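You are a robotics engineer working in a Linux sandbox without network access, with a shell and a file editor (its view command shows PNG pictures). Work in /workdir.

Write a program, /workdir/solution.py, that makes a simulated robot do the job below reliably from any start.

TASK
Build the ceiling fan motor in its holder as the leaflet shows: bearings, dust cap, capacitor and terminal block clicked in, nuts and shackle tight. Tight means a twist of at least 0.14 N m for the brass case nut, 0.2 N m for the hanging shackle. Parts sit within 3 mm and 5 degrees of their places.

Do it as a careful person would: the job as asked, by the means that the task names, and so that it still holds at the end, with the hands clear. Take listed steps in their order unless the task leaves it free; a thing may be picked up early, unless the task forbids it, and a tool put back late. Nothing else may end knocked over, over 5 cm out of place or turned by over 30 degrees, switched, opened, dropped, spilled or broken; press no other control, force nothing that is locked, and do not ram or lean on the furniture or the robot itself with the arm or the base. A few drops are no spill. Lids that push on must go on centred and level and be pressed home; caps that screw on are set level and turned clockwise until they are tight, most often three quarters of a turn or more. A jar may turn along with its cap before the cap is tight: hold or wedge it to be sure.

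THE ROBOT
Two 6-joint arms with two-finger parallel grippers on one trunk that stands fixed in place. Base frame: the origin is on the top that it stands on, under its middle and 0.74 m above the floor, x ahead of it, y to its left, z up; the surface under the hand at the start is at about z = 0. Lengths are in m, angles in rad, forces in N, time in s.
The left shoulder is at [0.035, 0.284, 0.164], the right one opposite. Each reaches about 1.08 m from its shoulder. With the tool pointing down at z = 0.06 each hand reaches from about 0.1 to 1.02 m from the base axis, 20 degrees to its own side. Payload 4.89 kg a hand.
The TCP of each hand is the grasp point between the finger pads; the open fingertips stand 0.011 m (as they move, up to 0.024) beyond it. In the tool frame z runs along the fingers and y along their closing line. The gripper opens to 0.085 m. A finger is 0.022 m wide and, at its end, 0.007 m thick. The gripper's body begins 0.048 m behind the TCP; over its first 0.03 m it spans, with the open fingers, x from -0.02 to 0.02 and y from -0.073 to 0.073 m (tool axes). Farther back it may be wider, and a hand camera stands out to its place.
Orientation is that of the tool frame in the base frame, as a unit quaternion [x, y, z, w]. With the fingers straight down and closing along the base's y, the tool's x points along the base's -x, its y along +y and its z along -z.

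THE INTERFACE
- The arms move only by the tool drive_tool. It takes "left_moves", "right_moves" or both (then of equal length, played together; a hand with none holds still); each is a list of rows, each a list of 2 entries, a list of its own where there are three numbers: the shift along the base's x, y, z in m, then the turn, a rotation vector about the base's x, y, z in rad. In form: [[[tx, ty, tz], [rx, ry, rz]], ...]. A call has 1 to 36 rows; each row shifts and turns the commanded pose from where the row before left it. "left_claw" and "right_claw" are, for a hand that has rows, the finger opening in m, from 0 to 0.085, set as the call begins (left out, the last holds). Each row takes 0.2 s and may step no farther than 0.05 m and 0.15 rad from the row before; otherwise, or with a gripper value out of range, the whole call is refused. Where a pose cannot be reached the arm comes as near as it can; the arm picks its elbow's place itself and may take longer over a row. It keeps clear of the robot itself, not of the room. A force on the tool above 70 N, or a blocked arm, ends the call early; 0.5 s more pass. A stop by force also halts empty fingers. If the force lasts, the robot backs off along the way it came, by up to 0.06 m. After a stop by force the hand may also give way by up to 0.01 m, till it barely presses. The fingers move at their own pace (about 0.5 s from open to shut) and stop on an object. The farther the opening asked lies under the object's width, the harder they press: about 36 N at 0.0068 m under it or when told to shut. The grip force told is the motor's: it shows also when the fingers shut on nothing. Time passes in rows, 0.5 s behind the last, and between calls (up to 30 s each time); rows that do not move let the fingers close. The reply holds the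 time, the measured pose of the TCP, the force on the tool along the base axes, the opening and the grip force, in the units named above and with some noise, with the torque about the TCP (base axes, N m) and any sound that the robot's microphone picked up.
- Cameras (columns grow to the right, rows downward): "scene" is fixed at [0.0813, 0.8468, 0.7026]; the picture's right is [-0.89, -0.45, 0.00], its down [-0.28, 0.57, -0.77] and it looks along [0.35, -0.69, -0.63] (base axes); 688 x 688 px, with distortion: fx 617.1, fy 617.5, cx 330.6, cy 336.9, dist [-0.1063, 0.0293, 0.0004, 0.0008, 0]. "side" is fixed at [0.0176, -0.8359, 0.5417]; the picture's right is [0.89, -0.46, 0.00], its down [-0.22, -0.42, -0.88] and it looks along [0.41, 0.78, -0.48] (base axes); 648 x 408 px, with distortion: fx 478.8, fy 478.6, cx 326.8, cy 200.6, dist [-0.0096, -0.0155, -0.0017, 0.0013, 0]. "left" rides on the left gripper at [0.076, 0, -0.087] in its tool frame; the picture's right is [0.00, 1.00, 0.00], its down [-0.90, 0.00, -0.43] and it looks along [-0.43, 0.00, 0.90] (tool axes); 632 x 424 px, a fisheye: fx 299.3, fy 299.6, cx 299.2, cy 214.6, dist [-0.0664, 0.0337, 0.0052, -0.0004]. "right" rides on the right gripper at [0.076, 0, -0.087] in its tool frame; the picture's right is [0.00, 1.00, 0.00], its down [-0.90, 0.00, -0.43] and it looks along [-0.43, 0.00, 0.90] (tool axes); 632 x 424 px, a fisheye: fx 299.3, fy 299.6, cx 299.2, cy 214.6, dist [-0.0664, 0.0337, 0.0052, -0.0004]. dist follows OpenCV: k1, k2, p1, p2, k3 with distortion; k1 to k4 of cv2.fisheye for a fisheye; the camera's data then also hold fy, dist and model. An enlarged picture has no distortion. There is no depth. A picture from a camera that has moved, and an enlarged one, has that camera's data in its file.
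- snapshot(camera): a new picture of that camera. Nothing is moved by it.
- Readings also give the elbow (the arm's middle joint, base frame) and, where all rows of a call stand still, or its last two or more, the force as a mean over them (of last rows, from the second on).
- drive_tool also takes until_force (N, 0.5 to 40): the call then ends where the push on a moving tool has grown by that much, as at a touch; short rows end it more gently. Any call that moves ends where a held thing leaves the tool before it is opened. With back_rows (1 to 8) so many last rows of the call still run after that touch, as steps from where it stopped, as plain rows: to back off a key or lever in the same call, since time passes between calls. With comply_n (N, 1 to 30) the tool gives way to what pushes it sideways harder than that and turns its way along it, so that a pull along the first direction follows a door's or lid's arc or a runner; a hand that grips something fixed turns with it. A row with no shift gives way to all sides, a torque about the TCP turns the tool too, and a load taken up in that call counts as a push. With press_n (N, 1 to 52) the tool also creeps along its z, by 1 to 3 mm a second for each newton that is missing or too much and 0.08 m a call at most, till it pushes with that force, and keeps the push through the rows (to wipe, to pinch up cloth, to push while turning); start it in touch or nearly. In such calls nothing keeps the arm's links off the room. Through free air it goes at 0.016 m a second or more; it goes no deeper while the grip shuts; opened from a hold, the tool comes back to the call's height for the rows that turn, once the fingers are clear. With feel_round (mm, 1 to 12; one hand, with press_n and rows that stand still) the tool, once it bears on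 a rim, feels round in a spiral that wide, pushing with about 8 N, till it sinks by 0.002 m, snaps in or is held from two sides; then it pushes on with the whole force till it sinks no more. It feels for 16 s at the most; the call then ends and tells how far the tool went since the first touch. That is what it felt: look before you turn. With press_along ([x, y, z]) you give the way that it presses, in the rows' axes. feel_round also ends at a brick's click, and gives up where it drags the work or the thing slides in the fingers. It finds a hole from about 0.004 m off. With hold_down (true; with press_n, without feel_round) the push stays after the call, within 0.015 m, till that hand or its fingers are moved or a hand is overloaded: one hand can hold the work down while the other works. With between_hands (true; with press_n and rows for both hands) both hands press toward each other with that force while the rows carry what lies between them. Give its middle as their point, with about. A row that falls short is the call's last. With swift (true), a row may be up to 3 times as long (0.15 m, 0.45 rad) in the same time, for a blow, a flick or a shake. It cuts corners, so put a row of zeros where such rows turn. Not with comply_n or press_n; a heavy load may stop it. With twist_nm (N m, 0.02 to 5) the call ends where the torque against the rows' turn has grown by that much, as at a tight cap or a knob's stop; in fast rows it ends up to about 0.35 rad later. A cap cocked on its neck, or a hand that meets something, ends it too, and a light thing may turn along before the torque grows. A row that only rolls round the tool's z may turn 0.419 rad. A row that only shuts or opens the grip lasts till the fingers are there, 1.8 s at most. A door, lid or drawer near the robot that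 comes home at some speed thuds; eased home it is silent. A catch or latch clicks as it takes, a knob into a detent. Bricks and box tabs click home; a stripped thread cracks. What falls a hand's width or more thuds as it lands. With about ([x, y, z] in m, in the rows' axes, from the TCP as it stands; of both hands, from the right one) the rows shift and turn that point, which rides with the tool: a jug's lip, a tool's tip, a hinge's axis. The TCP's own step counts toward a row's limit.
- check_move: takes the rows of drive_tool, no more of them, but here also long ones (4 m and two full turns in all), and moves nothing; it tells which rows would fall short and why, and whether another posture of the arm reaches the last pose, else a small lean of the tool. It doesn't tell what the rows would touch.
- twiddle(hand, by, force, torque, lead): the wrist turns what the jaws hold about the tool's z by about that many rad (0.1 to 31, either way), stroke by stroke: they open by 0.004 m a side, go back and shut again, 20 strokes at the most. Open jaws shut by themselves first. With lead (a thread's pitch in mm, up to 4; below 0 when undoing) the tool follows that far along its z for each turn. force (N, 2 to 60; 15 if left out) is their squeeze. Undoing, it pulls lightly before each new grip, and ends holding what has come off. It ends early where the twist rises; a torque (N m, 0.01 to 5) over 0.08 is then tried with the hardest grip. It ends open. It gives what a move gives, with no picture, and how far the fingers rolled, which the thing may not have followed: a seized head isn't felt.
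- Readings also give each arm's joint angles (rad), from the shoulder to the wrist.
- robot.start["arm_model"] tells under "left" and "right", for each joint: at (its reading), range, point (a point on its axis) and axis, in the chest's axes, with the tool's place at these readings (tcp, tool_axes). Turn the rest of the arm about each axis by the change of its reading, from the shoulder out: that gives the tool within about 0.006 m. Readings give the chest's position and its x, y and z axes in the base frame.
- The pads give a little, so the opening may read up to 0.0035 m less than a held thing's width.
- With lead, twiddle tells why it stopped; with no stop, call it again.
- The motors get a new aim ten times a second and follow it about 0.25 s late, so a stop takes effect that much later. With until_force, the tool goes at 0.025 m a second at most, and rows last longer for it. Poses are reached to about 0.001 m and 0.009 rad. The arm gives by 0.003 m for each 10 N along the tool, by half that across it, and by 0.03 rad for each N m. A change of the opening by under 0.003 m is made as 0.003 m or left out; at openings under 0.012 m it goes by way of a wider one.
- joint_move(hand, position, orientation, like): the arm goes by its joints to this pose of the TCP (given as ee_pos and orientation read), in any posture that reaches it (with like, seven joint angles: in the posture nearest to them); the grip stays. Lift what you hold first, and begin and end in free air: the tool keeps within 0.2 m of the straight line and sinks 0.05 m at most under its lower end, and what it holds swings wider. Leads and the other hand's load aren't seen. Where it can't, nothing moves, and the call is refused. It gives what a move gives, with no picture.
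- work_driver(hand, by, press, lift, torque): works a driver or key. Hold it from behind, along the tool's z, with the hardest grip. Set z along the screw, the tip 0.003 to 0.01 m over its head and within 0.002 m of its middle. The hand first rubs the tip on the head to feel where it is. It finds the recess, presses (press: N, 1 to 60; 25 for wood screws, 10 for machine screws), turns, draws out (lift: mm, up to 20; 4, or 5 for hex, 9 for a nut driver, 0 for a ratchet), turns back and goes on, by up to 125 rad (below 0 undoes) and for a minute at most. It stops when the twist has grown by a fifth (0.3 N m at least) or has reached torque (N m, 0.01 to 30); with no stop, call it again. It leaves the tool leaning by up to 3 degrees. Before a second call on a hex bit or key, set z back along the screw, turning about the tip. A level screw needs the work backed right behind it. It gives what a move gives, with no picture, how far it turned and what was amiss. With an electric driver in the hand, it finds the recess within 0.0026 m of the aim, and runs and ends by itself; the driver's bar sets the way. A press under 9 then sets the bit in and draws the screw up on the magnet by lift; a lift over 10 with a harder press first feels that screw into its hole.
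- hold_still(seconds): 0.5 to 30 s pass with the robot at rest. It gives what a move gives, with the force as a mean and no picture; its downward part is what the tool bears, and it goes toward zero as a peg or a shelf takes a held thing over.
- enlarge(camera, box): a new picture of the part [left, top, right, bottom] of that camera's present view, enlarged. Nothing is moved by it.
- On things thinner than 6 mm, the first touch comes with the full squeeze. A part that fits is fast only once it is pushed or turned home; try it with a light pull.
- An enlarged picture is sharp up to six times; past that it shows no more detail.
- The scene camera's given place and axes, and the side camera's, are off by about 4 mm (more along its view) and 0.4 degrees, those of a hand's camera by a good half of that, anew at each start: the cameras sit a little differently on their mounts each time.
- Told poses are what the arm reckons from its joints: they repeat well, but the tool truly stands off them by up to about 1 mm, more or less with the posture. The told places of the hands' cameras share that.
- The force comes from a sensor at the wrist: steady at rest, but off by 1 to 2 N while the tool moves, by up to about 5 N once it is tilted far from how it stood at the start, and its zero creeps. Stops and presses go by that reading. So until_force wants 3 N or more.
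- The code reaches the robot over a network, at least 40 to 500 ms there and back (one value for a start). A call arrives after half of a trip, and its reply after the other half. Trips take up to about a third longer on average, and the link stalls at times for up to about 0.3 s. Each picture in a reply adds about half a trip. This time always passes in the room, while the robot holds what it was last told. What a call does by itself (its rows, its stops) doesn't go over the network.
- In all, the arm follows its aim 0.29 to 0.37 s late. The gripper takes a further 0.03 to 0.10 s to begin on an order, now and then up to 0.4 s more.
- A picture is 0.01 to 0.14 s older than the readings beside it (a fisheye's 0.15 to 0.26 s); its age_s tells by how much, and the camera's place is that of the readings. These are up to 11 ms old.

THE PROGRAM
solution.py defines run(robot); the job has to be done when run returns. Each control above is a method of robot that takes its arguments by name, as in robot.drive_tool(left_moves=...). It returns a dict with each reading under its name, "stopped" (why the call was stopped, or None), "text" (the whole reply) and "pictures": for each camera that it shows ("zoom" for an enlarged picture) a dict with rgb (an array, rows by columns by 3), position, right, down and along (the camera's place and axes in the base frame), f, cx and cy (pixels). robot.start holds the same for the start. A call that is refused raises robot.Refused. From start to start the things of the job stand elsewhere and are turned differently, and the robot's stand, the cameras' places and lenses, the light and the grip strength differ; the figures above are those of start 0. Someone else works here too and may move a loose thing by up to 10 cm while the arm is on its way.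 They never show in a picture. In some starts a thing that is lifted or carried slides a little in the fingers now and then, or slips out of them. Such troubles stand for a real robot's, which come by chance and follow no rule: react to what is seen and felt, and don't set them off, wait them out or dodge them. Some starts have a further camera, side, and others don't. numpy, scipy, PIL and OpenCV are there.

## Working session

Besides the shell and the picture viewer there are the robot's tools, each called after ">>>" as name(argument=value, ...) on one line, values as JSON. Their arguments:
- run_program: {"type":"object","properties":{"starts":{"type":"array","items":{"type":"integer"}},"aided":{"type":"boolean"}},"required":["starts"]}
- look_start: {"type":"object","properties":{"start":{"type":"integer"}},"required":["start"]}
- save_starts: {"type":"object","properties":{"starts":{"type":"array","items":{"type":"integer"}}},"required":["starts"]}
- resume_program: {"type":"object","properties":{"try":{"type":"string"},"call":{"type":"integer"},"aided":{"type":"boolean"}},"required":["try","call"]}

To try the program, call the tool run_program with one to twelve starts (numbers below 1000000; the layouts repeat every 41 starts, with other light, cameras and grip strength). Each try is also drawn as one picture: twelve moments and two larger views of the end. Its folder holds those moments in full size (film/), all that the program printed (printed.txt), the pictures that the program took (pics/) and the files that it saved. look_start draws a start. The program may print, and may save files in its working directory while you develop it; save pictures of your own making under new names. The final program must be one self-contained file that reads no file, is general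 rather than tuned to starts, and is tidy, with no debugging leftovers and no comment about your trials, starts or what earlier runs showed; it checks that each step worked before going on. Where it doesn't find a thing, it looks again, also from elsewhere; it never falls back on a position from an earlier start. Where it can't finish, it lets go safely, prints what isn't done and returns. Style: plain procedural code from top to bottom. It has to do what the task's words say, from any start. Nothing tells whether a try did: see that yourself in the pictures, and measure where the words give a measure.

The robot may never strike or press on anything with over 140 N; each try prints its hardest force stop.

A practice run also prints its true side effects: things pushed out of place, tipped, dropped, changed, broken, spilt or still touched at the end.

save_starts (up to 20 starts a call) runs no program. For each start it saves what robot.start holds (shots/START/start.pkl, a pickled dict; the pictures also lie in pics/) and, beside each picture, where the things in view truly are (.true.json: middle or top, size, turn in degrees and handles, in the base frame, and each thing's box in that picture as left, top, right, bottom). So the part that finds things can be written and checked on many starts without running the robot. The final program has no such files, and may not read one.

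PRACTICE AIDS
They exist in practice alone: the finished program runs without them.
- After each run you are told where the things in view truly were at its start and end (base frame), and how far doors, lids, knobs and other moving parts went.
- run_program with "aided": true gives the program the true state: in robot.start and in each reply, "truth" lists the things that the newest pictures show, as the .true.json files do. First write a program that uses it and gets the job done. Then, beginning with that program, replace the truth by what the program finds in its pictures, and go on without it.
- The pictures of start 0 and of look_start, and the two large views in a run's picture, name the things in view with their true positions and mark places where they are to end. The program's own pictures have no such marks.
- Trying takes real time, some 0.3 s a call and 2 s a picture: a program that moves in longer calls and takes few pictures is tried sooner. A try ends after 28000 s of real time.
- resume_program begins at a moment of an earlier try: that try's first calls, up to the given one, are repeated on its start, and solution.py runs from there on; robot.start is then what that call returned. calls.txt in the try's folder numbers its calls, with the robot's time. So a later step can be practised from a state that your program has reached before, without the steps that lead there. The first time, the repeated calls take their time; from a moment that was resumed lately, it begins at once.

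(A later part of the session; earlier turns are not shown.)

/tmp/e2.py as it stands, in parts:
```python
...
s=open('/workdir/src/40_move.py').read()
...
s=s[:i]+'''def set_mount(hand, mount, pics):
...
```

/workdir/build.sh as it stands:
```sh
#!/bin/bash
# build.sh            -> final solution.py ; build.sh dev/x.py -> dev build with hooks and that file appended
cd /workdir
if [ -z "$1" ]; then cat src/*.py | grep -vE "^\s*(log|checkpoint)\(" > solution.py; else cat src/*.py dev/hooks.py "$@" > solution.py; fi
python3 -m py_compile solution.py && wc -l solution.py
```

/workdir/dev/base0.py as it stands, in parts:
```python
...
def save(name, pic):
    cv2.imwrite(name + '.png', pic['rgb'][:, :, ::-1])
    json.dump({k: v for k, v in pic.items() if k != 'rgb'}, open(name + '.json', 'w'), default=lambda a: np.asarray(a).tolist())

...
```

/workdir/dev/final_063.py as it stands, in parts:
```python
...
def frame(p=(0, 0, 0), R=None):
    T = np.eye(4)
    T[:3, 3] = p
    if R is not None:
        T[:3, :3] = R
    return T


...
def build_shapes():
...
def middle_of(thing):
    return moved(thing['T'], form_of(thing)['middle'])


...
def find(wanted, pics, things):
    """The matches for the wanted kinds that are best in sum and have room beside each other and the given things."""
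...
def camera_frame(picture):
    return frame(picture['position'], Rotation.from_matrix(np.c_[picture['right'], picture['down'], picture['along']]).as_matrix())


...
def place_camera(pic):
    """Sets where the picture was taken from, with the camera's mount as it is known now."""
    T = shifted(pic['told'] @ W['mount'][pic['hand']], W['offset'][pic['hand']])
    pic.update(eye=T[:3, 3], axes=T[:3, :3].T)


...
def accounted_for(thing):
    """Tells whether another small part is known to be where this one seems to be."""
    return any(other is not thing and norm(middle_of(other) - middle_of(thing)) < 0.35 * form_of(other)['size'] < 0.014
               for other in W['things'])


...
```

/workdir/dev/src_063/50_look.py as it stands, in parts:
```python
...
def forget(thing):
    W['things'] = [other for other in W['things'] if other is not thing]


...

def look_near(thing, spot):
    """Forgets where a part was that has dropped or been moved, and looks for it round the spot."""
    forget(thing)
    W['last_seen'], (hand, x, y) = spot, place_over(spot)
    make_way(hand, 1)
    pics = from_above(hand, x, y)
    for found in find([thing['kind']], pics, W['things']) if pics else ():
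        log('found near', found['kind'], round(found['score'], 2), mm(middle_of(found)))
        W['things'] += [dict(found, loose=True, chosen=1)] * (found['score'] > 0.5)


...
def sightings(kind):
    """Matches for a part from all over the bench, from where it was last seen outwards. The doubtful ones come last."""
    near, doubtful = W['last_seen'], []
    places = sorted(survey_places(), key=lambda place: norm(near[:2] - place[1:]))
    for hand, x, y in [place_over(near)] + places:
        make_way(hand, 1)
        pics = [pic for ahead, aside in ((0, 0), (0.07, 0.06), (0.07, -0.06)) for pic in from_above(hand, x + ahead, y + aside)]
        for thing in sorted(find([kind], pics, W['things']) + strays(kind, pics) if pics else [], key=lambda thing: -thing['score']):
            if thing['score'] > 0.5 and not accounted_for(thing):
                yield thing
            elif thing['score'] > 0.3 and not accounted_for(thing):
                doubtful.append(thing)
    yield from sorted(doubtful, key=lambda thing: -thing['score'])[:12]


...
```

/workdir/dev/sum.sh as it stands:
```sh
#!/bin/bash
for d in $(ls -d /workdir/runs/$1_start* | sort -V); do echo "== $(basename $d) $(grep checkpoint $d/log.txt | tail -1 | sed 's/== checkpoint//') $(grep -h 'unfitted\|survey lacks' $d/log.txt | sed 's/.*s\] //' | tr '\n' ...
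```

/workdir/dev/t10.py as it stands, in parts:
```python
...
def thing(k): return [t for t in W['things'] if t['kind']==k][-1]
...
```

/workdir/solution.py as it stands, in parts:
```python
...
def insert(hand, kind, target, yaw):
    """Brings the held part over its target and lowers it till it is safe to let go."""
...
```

View /tmp/last105d.png

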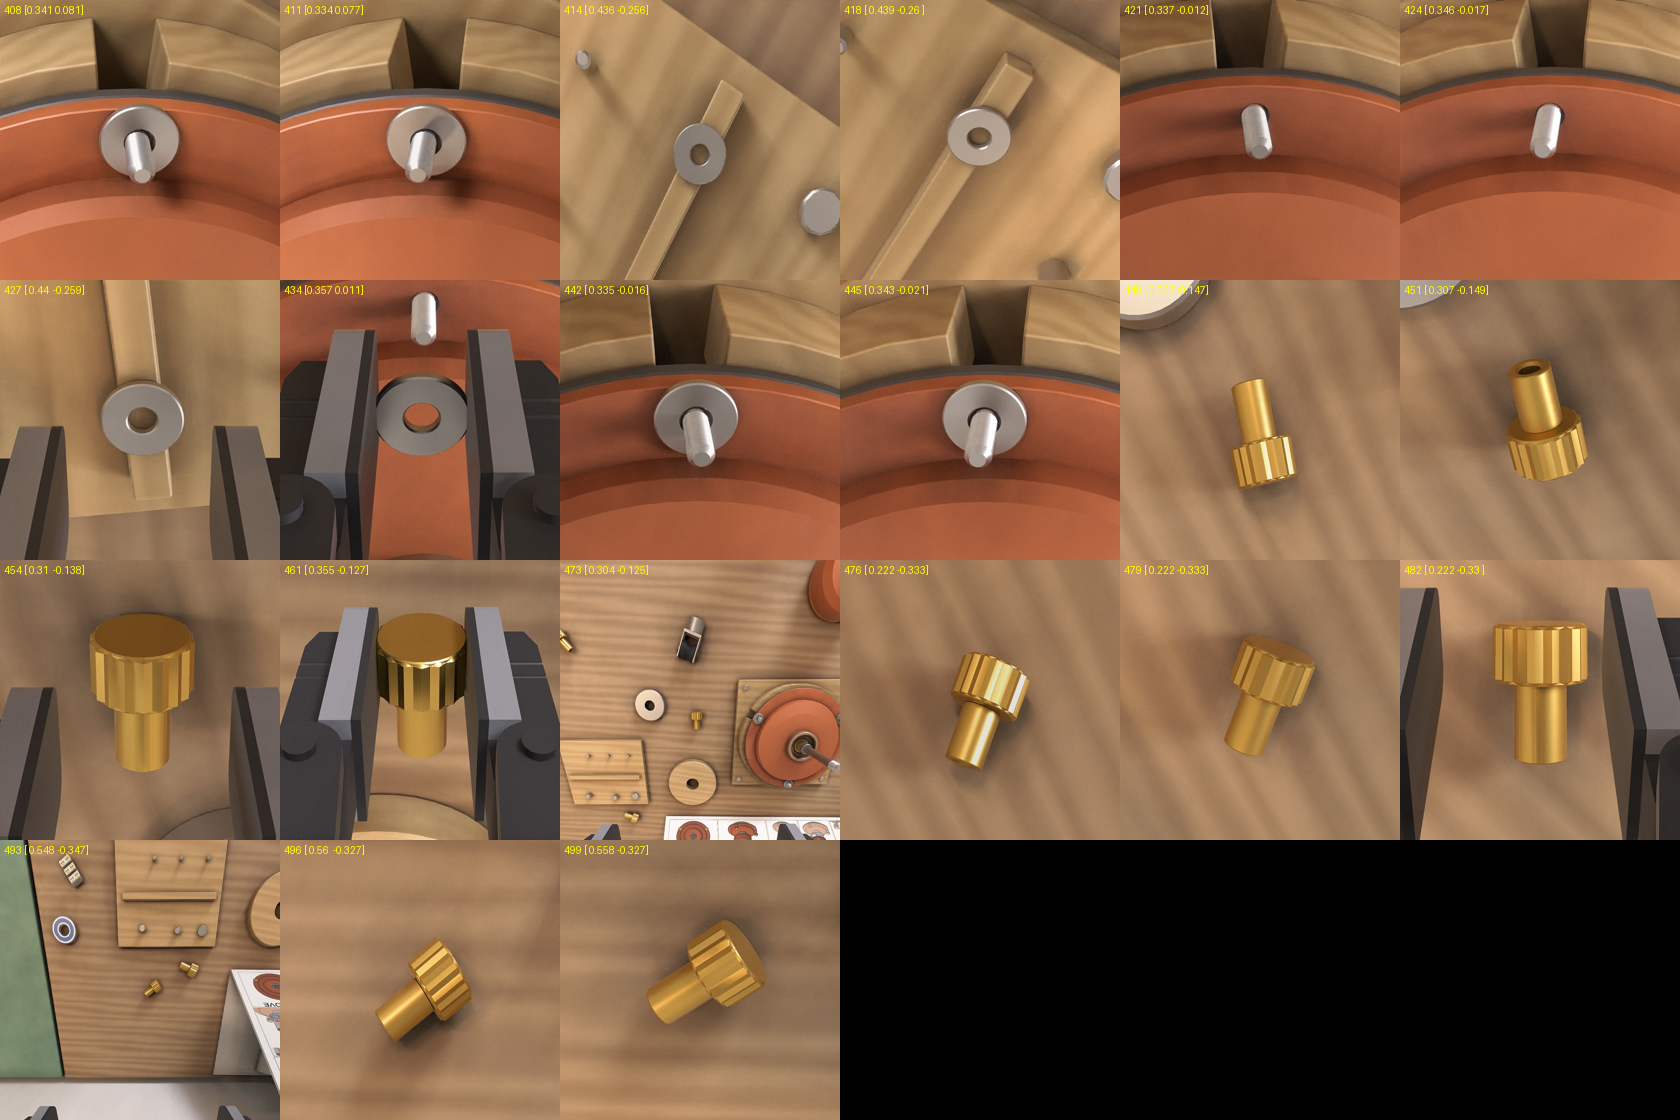

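```bash
cd /workdir && cat > /tmp/t105.py <<'E'
import json, numpy as np, cv2, sys
sys.path.insert(0,'/workdir')
import importlib.util
spec=importlib.util.spec_from_file_location('s','/workdir/dev/final_063.py'); s=importlib.util.module_from_spec(spec); spec.loader.exec_module(s)
import inspect as I
print(I.getsource(s.begin)); print(I.getsource(s.place_camera)); print(I.getsource(s.camera_frame)); print(I.getsource(s.from_above)); print(I.getsource(s.layer))
E
python /tmp/t105.py; python - <<'E'
import glob,os,collections,time
b=collections.defaultdict(list)
for d in glob.glob('/workdir/runs/*_start*'):
    p=d+'/printed.txt'
    if os.path.exists(p) and os.path.exists(d+'/calls.txt'):
        b[os.path.basename(d)[:3]].append((os.path.getmtime(p),sum(1 for _ in open(d+'/calls.txt')), os.path.getmtime(d+'/solution.py') if os.path.exists(d+'/solution.py') else 0))
for k in sorted(b)[-26:]:
    v=b[k]; print(k,len(v),time.strftime('%H:%M',time.gmtime(min(x[2] for x in v))),time.strftime('%H:%M',time.gmtime(min(x[0] for x in v))),time.strftime('%H:%M',time.gmtime(max(x[0] for x in v))),[x[1] for x in v])
E
ls runs/*/state_*survey*.pkl 2>/dev/null | tail -3
```

```text
def begin(robot):
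    W.clear()
    W.update(robot=robot, reading=robot.start, shapes=build_shapes(), things=[], held={}, bench={}, aim={}, lens={},
             pictured={}, misread={}, mount={}, offset={}, parked={}, last_seen=np.zeros(3), heard=False, upset=False,
             misses=[], awkward=[], perches=[], layers={}, taken=0, surroundings=np.array([[2., 0, 0]]), wall=0.64)
    for hand in HANDS:
        W['misread'][hand], W['mount'][hand], W['offset'][hand], W['parked'][hand] = [], np.eye(4), np.zeros(3), None
        W['lens'][hand] = (robot.start if hand in robot.start['pictures'] else call('snapshot', camera=hand))['pictures'][hand]
        note_camera(hand, W['lens'][hand])

def place_camera(pic):
    """Sets where the picture was taken from, with the camera's mount as it is known now."""
    T = shifted(pic['told'] @ W['mount'][pic['hand']], W['offset'][pic['hand']])
    pic.update(eye=T[:3, 3], axes=T[:3, :3].T)

def camera_frame(picture):
    return frame(picture['position'], Rotation.from_matrix(np.c_[picture['right'], picture['down'], picture['along']]).as_matrix())

def from_above(hand, x, y):
    """A wide picture of the bench round this place, in a list that is empty if the hand cannot get there."""
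    leans = (0.35, 0.55, 0.15) if x < 0.33 else (0., 0.2, 0.4)
    poses = [view_pose(downward(np.pi + yaw, lean), np.array([x - 0.07 * (lean == 0), y, z]), 0, 0)
             for z in (0.41, 0.37) for yaw in (0, 0.5, -0.5) for lean in leans]
    return [photo(hand, (x, y, 0), 0.2)] if first_free(hand, poses) else []

def layer(pic, scale, name):
    """A map of the picture: blurred by scale ('soft'), or shrunk by it: its edges' doubled direction or a paint's share."""
    kept, key = W['layers'], (pic['number'], scale, name)
    kept[key] = kept.pop(key) if key in kept else make_layer(pic, scale, name)
    while sum(image.nbytes for image in kept.values()) > 6e7:
        del kept[next(iter(kept))]
    return kept[key]

038 1 13:40 13:40 13:40 [186]
039 6 13:57 13:57 13:58 [1048, 1032, 908, 902, 1078, 1088]
040 1 15:32 15:32 15:32 [913]
041 1 16:09 16:09 16:09 [895]
042 1 16:12 16:12 16:12 [967]
043 1 16:22 16:22 16:22 [959]
044 1 16:34 16:34 16:34 [983]
045 1 16:44 16:44 16:44 [946]
046 1 16:52 16:52 16:52 [977]
047 12 17:17 17:17 17:18 [933, 911, 1027, 1005, 1067, 895, 995, 946, 932, 933, 81, 977]
048 12 18:19 18:19 18:20 [1014, 1001, 1012, 1050, 976, 934, 1178, 1139, 1121, 969, 1011, 1024]
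049 4 19:20 19:20 19:20 [776, 709, 797, 965]
050 12 20:36 20:36 20:37 [196, 194, 204, 170, 195, 108, 175, 200, 116, 199, 171, 115]
051 12 20:50 20:50 20:51 [480, 528, 497, 485, 450, 487, 421, 557, 272, 438, 417, 512]
052 12 21:32 22:28 22:55 [1262, 1124, 1561, 959, 1104, 1086, 1113, 973, 1179, 1119, 966, 1027]
053 12 23:29 23:51 00:28 [1119, 919, 1017, 1015, 1016, 1023, 1008, 995, 980, 571, 1130, 1091]
054 1 00:37 00:37 00:37 [215]
055 1 00:55 00:55 00:55 [193]
056 12 01:11 01:51 02:02 [974, 1026, 964, 935, 1117, 1032, 941, 1072, 1041, 974, 1000, 925]
057 1 02:09 02:09 02:09 [24]
058 12 02:13 02:22 03:08 [1058, 1043, 1060, 207, 963, 1027, 966, 983, 1022, 969, 998, 1142]
059 1 03:14 03:14 03:14 [62]
060 2 03:20 03:20 03:20 [106, 63]
061 1 03:26 03:26 03:26 [13]
062 1 03:28 03:28 03:28 [42]
063 12 03:32 04:10 04:42 [1088, 1308, 1317, 1302, 1556, 1378, 1321, 1664, 1331, 1298, 1161, 1186]
runs/058_start98/state_0052_survey.pkl
runs/058_start99/state_0054_survey.pkl
runs/060_start33/state_0051_survey.pkl
```

```bash
cd /workdir && cat > /tmp/t105.py <<'E'
import json, numpy as np, cv2, sys, pickle
import importlib.util
spec=importlib.util.spec_from_file_location('s','/workdir/dev/final_063.py'); s=importlib.util.module_from_spec(spec); spec.loader.exec_module(s)
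W=s.W
st=pickle.load(open('/workdir/runs/058_start98/state_0052_survey.pkl','rb'))
W.update(st['W'],shapes=s.build_shapes(),layers={},things=[],held={})
for h in s.HANDS: W['mount'][h]=np.eye(4); W['offset'][h]=np.zeros(3)
W['case']['T']=s.frame(np.array([0.365,0.030,W['case']['T'][2,3]]))
print({k:np.round(v,3) for k,v in W['bench'].items()} if isinstance(W['bench'],dict) else '')
import inspect as I
print(I.getsource(s.make_layer))
def load(n):
    j=json.load(open(f'/workdir/runs/063_start105/pics/{n:03d}_zoom.json'))
    rgb=np.ascontiguousarray(cv2.imread(f'/workdir/runs/063_start105/pics/{n:03d}_zoom.png')[:,:,::-1])
    pic=dict(rgb=rgb,told=s.camera_frame(j),f=j['f'],hand='right',centre=np.array([j['cx'],j['cy']]),screens=[],number=n)
    s.place_camera(pic); return pic
for group in ([473],[796,800,804],[860,864,868]):
    pics=[load(n) for n in group]
    for name,things in (('no note',[]),('note',[dict(kind='lump',T=s.frame(np.array([0.34,-0.127,0])))])):
        W['things']=things
        f=s.find(['nut'],pics,things)
        print(group,name,[(round(t['score'],2),s.middle_of(t).round(3),s.accounted_for(t)) for t in f])
E
timeout 200 python /tmp/t105.py
```

```text
{'right': array([6.061, 0.294, 0.384], dtype=float32), 'left': array([6.186, 0.228, 0.33 ], dtype=float32)}
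def make_layer(pic, scale, name):
    if name == 'soft':
        return cv2.GaussianBlur(np.sqrt(pic['rgb'].astype(np.float32) + 4), (0, 0), scale)
    small = cv2.resize(pic['rgb'].astype(np.float32), None, fx=1 / scale, fy=1 / scale, interpolation=cv2.INTER_AREA)
    if name == 'edges':
        soft = cv2.GaussianBlur(np.sqrt(small + 4), (0, 0), 0.7)
        gx, gy = cv2.Sobel(soft, -1, 1, 0) / 8, cv2.Sobel(soft, -1, 0, 1) / 8
        xx, xy, yy = (gx * gx).sum(2), (gx * gy).sum(2), (gy * gy).sum(2)
        out = np.dstack([xx - yy, 2 * xy]) / (xx + yy + 0.06 + 0.12 * np.sqrt(xx + yy))[..., None]
    else:
        out = paint_map(tones(cv2.GaussianBlur(small, (0, 0), 0.7)) - W['bench'][pic['hand']], name)[..., None]
    return np.pad(out, ((64, 64), (64, 64), (0, 0)))

Traceback (most recent call last):
  File "/tmp/t105.py", line 21, in <module>
    f=s.find(['nut'],pics,things)
  File "/workdir/dev/final_063.py", line 785, in find
    found = [guess for kind in set(wanted) for guess in guesses(kind, pics, things) if guess['score'] > 0.25]
                                                        ~~~~~~~^^^^^^^^^^^^^^^^^^^^
  File "/workdir/dev/final_063.py", line 779, in guesses
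    found.append(dict(kind=kind, T=T, score=match(form, T, [pic], 0.6 * MM) - handicap))
                                            ~~~~~^^^^^^^^^^^^^^^^^^^^^^^^^^
  File "/workdir/dev/final_063.py", line 503, in match
    - (0.4 * spill(form, T, pic, shrink_for(pic, T, cell)) if alone else 0) for pic in pics]
             ~~~~~^^^^^^^^^^^^^^^^^^^^^^^^^^^^^^^^^^^^^^^^
  File "/workdir/dev/final_063.py", line 493, in spill
    free[free] = ~hidden(pic['eye'], moved(T, behind[free]), pic['screens'][0])
                                                             ~~~~~~~~~~~~~~^^^
IndexError: list index out of range
```

```bash
cd /workdir && sed -i "s/screens=\[\],number=n)/screens=[np.zeros((1,4,3))+np.array([[[5,5,0],[5.01,5,0],[5.01,5.01,0],[5,5.01,0]]])],number=n)/; /getsource/d" /tmp/t105.py && python - <<'E'
import importlib.util,inspect as I
spec=importlib.util.spec_from_file_location('s','/workdir/dev/final_063.py'); s=importlib.util.module_from_spec(spec); spec.loader.exec_module(s)
print(I.getsource(s.hidden)); print(I.getsource(s.tones)); 
E
grep -n "W\['bench'\]" src/*.py; timeout 200 python /tmp/t105.py
```

```text
def hidden(eye, points, faces):
    """Which points lie behind one of the faces, seen from the eye."""
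    corners = (faces - eye).astype(np.float32)
    normals = np.cross(corners[:, 2] - corners[:, 0], corners[:, 3] - corners[:, 1])
    front = (normals * corners[:, 0]).sum(1) < 0
    corners, normals = corners[front], normals[front]
    rays = ((points - eye) * (1 - 0.0006 / norm(points - eye))[:, None]).astype(np.float32)
    hit = rays @ normals.T < (normals * corners[:, 0]).sum(1)
    for i in range(4):
        hit &= rays @ np.cross(corners[:, i], corners[:, i - 1] - corners[:, i]).T >= 0
    return hit.any(1)

def tones(rgb):
    r, g, b = np.moveaxis(rgb.astype(np.float32) + 4, -1, 0)
    return np.stack([np.log(r + g + b), np.log(r / g), np.log(g / b)], -1)

src/30_sight.py:97:        out = paint_map(tones(cv2.GaussianBlur(small, (0, 0), 0.7)) - W['bench'][pic['hand']], name)[..., None]
src/50_look.py:27:    W['bench'][hand] = np.median(tone[(tone[:, 1] > 0.1) & (tone[:, 2] > 0.1)], 0)
{'right': array([6.061, 0.294, 0.384], dtype=float32), 'left': array([6.186, 0.228, 0.33 ], dtype=float32)}
[473] no note [(0.65, array([ 0.337, -0.13 ,  0.01 ]), False)]
[473] note [(0.5, array([ 0.224, -0.331,  0.01 ]), False)]
[796, 800, 804] no note [(0.66, array([ 0.337, -0.131,  0.01 ]), False)]
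[796, 800, 804] note [(0.45, array([0.317, 0.111, 0.014]), False)]
[860, 864, 868] no note [(0.66, array([ 0.337, -0.13 ,  0.01 ]), False)]
[860, 864, 868] note [(0.44, array([0.462, 0.047, 0.014]), False)]
```

```bash
cd /workdir && python - <<'E'
p='src/50_look.py'; t=open(p).read()
a='''def look_near(thing, spot):
    """Forgets where a part was that has dropped or been moved, and looks for it round the spot."""
    forget(thing)
'''
b='''def forget_lumps():
    """Forgets the obstacles that were only felt, since one of them may be the part that is looked for."""
    W['things'] = [thing for thing in W['things'] if thing['kind'] != 'lump']


''' + a + '''    forget_lumps()
'''
assert t.count(a)==1; t=t.replace(a,b)
a='''    near, doubtful = W['last_seen'], []
'''
assert t.count(a)==1; t=t.replace(a,'    forget_lumps()\n'+a)
open(p,'w').write(t)
E
./build.sh; diff dev/final_063.py solution.py
cat > /tmp/t105b.py <<'E'
import json, numpy as np, cv2, sys, pickle, importlib.util
for path in ('/workdir/dev/final_063.py','/workdir/solution.py'):
    spec=importlib.util.spec_from_file_location('s',path); s=importlib.util.module_from_spec(spec); spec.loader.exec_module(s)
    W=s.W
    st=pickle.load(open('/workdir/runs/058_start98/state_0052_survey.pkl','rb'))
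    W.update(st['W'],shapes=s.build_shapes(),layers={},things=[],held={})
    for h in s.HANDS: W['mount'][h]=np.eye(4); W['offset'][h]=np.zeros(3)
    W['case']['T']=s.frame(np.array([0.365,0.030,W['case']['T'][2,3]]))
    def load(n):
        j=json.load(open(f'/workdir/runs/063_start105/pics/{n:03d}_zoom.json'))
        rgb=np.ascontiguousarray(cv2.imread(f'/workdir/runs/063_start105/pics/{n:03d}_zoom.png')[:,:,::-1])
        pic=dict(rgb=rgb,told=s.camera_frame(j),f=j['f'],hand='right',centre=np.array([j['cx'],j['cy']]),screens=[np.array([[[5,5,0],[5.01,5,0],[5.01,5.01,0],[5,5.01,0]]])],number=n)
        s.place_camera(pic); return pic
    queue=[]
    s.make_way=lambda *a:None; s.from_above=lambda *a:[load(queue.pop(0))] if queue else []
    s.hand_costs=lambda spot:dict(left=1,right=0)
    lump=lambda:dict(kind='lump',T=s.frame(np.array([0.34,-0.127,0])))
    nut=dict(kind='nut',T=s.frame(np.array([0.34,-0.127,0.02])),loose=True,score=.8)
    W['things']=[lump(),nut]; queue[:]=[473]
    s.look_near(nut,np.array([0.304,-0.125,0.02]))
    print(path,'look_near:',[(t['kind'],s.middle_of(t).round(3)) for t in W['things']])
    W['things']=[lump()]; queue[:]=[796,800,804]
    first=next(s.sightings('nut'),None)
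    print(path,'sightings:',first and (round(first['score'],2),s.middle_of(first).round(3)))
E
timeout 400 python /tmp/t105b.py; grep -nE "DEV|log\(|checkpoint|open\(|pickle|truth" solution.py; python -m pyflakes solution.py 2>&1 | head -5
```

```text
2700 solution.py
1522a1523,1527
> def forget_lumps():
>     """Forgets the obstacles that were only felt, since one of them may be the part that is looked for."""
>     W['things'] = [thing for thing in W['things'] if thing['kind'] != 'lump']
> 
> 
1525a1531
>     forget_lumps()
1548a1555
>     forget_lumps()
/workdir/dev/final_063.py look_near: [('lump', array([ 0.34 , -0.127,  0.012])), ('nut', array([ 0.224, -0.331,  0.01 ]))]
/workdir/dev/final_063.py sightings: (0.78, array([0.438, 0.028, 0.063]))
/workdir/solution.py look_near: [('nut', array([ 0.337, -0.13 ,  0.01 ]))]
/workdir/solution.py sightings: (0.78, array([0.438, 0.028, 0.063]))
424:    return np.stack([np.log(r + g + b), np.log(r / g), np.log(g / b)], -1)
python3.13: No module named pyflakes
```

```bash
cd /workdir && python - <<'E'
from PIL import Image, ImageDraw
import glob,os
print(Image.open('runs/063_start104/film.png').size, sorted(os.listdir('runs/063_start104/film')))
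W=Image.new('RGB',(4*440,3*440))
for i,n in enumerate(range(102,114)):
    fs=sorted(glob.glob(f'runs/063_start{n}/pics/*_zoom.png'),key=lambda f:int(os.path.basename(f).split('_')[0]))
    im=Image.open(fs[-1]).convert('RGB').resize((440,440))
    ImageDraw.Draw(im).text((4,4),f'{n} '+os.path.basename(fs[-1]),fill=(255,255,0))
    W.paste(im,((i%4)*440,(i//4)*440))
W.save('/tmp/ends.png')
E
for n in $(seq 102 113); do echo $n $(grep -c "is fitted" runs/063_start$n/printed.txt) $(grep -c "left the tool\|slipped\|is gone\|dropped" runs/063_start$n/printed.txt) $(tail -1 runs/063_start$n/printed.txt | cut -c1-60); done; cat runs/063_start1*/printed.txt | grep "went wrong" | sed 's/row [0-9]*/row N/' | sort | uniq -c
```

```text
(1280, 1000) ['00_0s.png', '01_59s.png', '02_123s.png', '03_205s.png', '04_325s.png', '05_510s.png', '06_785s.png', '07_1018s.png', '08_1258s.png', '09_1470s.png', '10_1815s.png', '11_2121s.png']
102 19 2 The motor is built.
103 19 0 The motor is built.
104 19 0 The motor is built.
105 10 3 Stopped, because the fingers have no room at the nut. Not fi
106 19 1 The motor is built.
107 19 3 The motor is built.
108 19 1 The motor is built.
109 19 5 The motor is built.
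110 19 1 The motor is built.
111 19 2 The motor is built.
112 19 0 The motor is built.
113 19 0 The motor is built.
      1 A step went wrong: something lies in the way.
      1 A step went wrong: the capacitor has left the fingers.
      8 A step went wrong: the fingers have no room at the nut.
      1 A step went wrong: the fingers missed the washer.
      3 A step went wrong: the left hand stopped on its way: stopped in row N (left hand): the held thing left the tool; the commanded pose is now the measured one.
      3 A step went wrong: the nut has been moved.
      2 A step went wrong: the nut has left the fingers.
      1 A step went wrong: the red bearing has been moved.
     15 A step went wrong: the right hand stopped on its way: stopped in row N (right hand): the held thing left the tool; the commanded pose is now the measured one.
      2 A step went wrong: the shackle has left the fingers.
      1 A step went wrong: the shackle has slid in the fingers.
      1 A step went wrong: the sleeve has been moved.
      1 A step went wrong: the stator does not go in.
      1 A step went wrong: the washer has left the fingers.
```

View /tmp/ends.png

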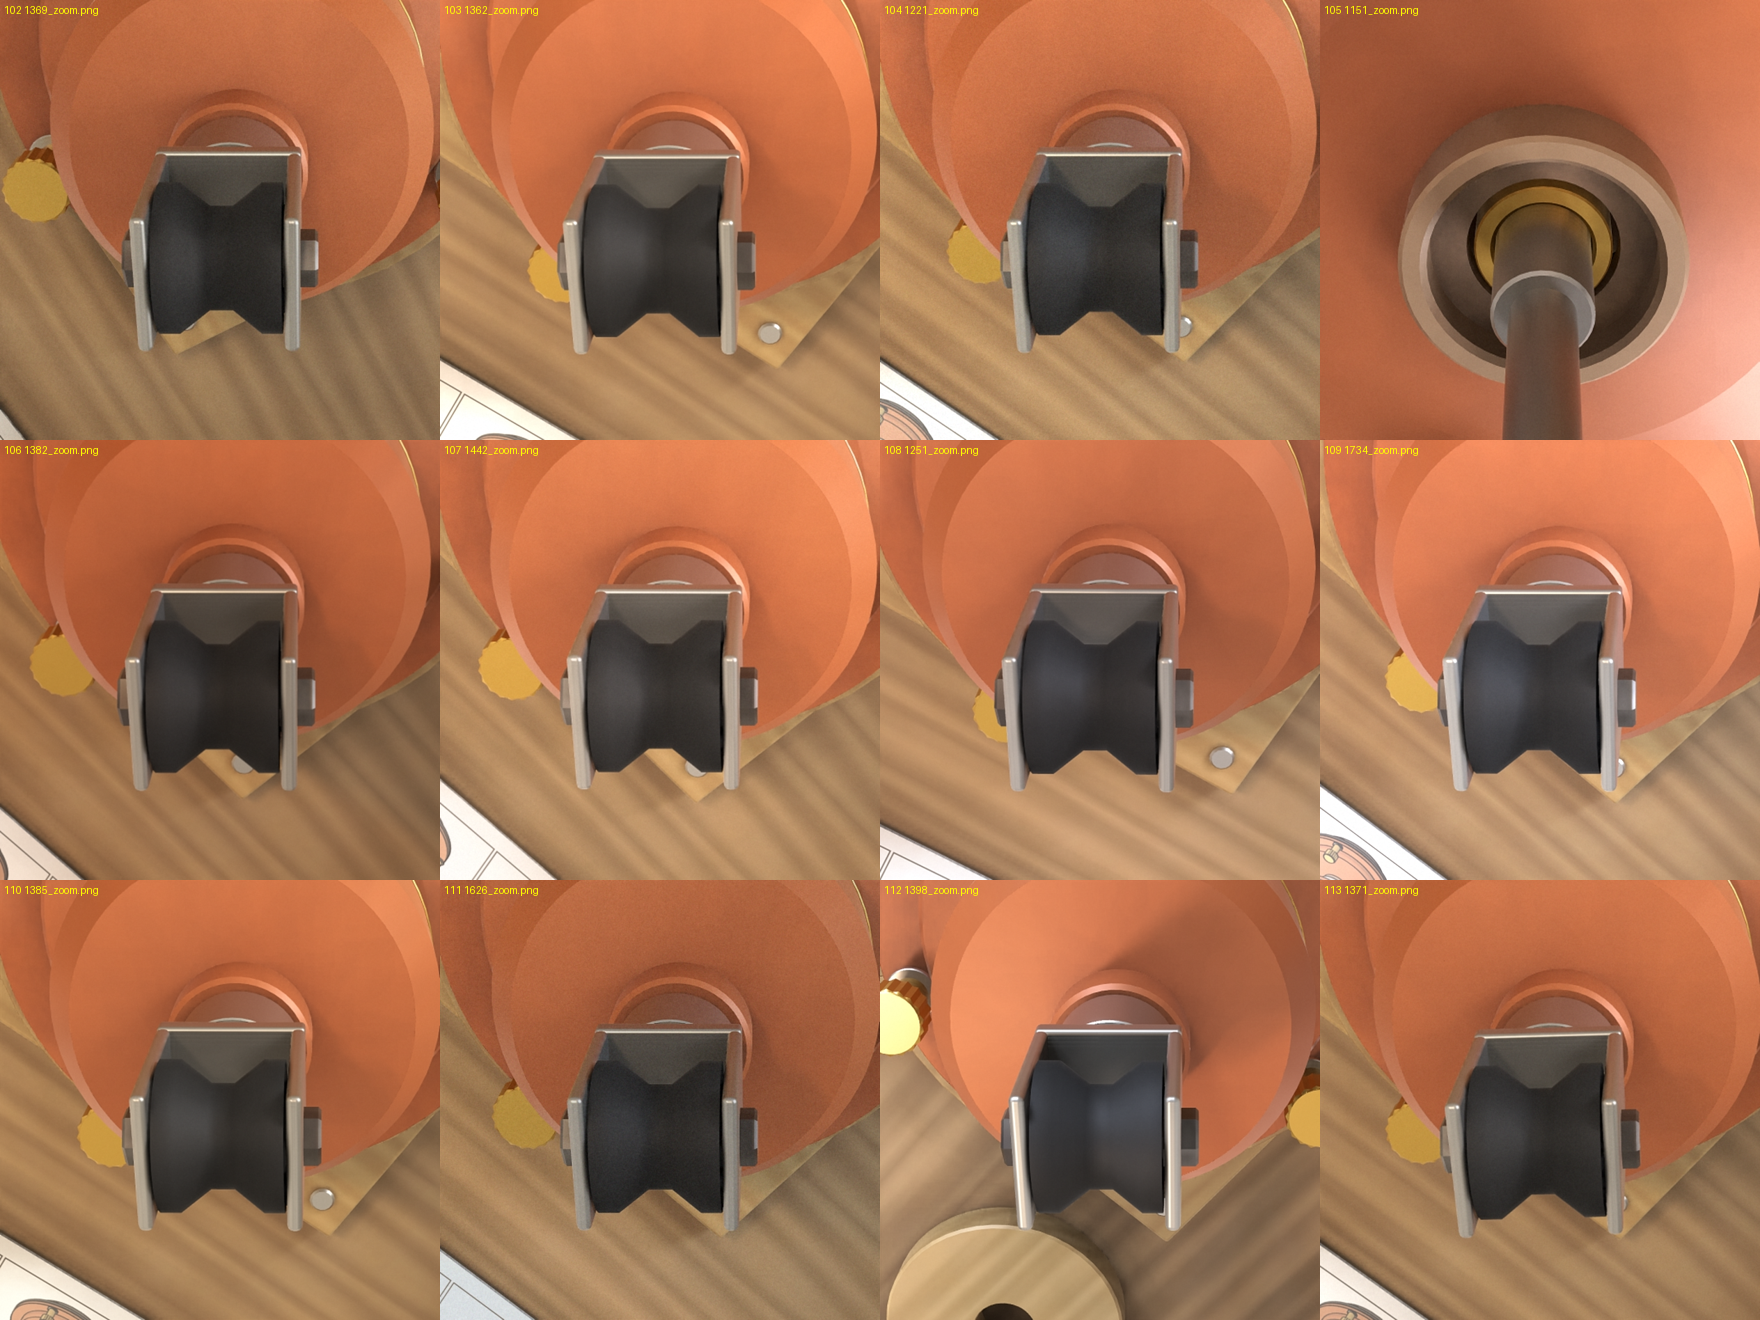

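```bash
cd /workdir && python - <<'E'
t=open('/tmp/t105b.py').read()
t=t[:t.index("    W['things']=[lump()]; queue")]+'''    m=s.W['shapes']['nut']['middle']
    fitted=[dict(kind='nut',T=s.frame(np.array(p)-m),loose=False) for p in ((0.438,0.028,0.063),(0.329,0.093,0.063))]
    W['things']=[lump()]+fitted; queue[:]=[796,800,804]
    print(path,'sightings:',[(round(t['score'],2),s.middle_of(t).round(3).tolist()) for t in s.sightings('nut')][:4])
'''
open('/tmp/t105b.py','w').write(t)
E
timeout 400 python /tmp/t105b.py; cp solution.py dev/final_064.py; python -m py_compile solution.py && echo compiled
```

```text
/workdir/dev/final_063.py look_near: [('lump', array([ 0.34 , -0.127,  0.012])), ('nut', array([ 0.224, -0.331,  0.01 ]))]
/workdir/dev/final_063.py sightings: [(0.45, [0.317, 0.111, 0.014]), (0.43, [0.365, 0.026, 0.068])]
/workdir/solution.py look_near: [('nut', array([ 0.337, -0.13 ,  0.01 ]))]
/workdir/solution.py sightings: [(0.67, [0.337, -0.132, 0.007]), (0.66, [0.337, -0.131, 0.01]), (0.43, [0.365, 0.026, 0.068])]
compiled
```

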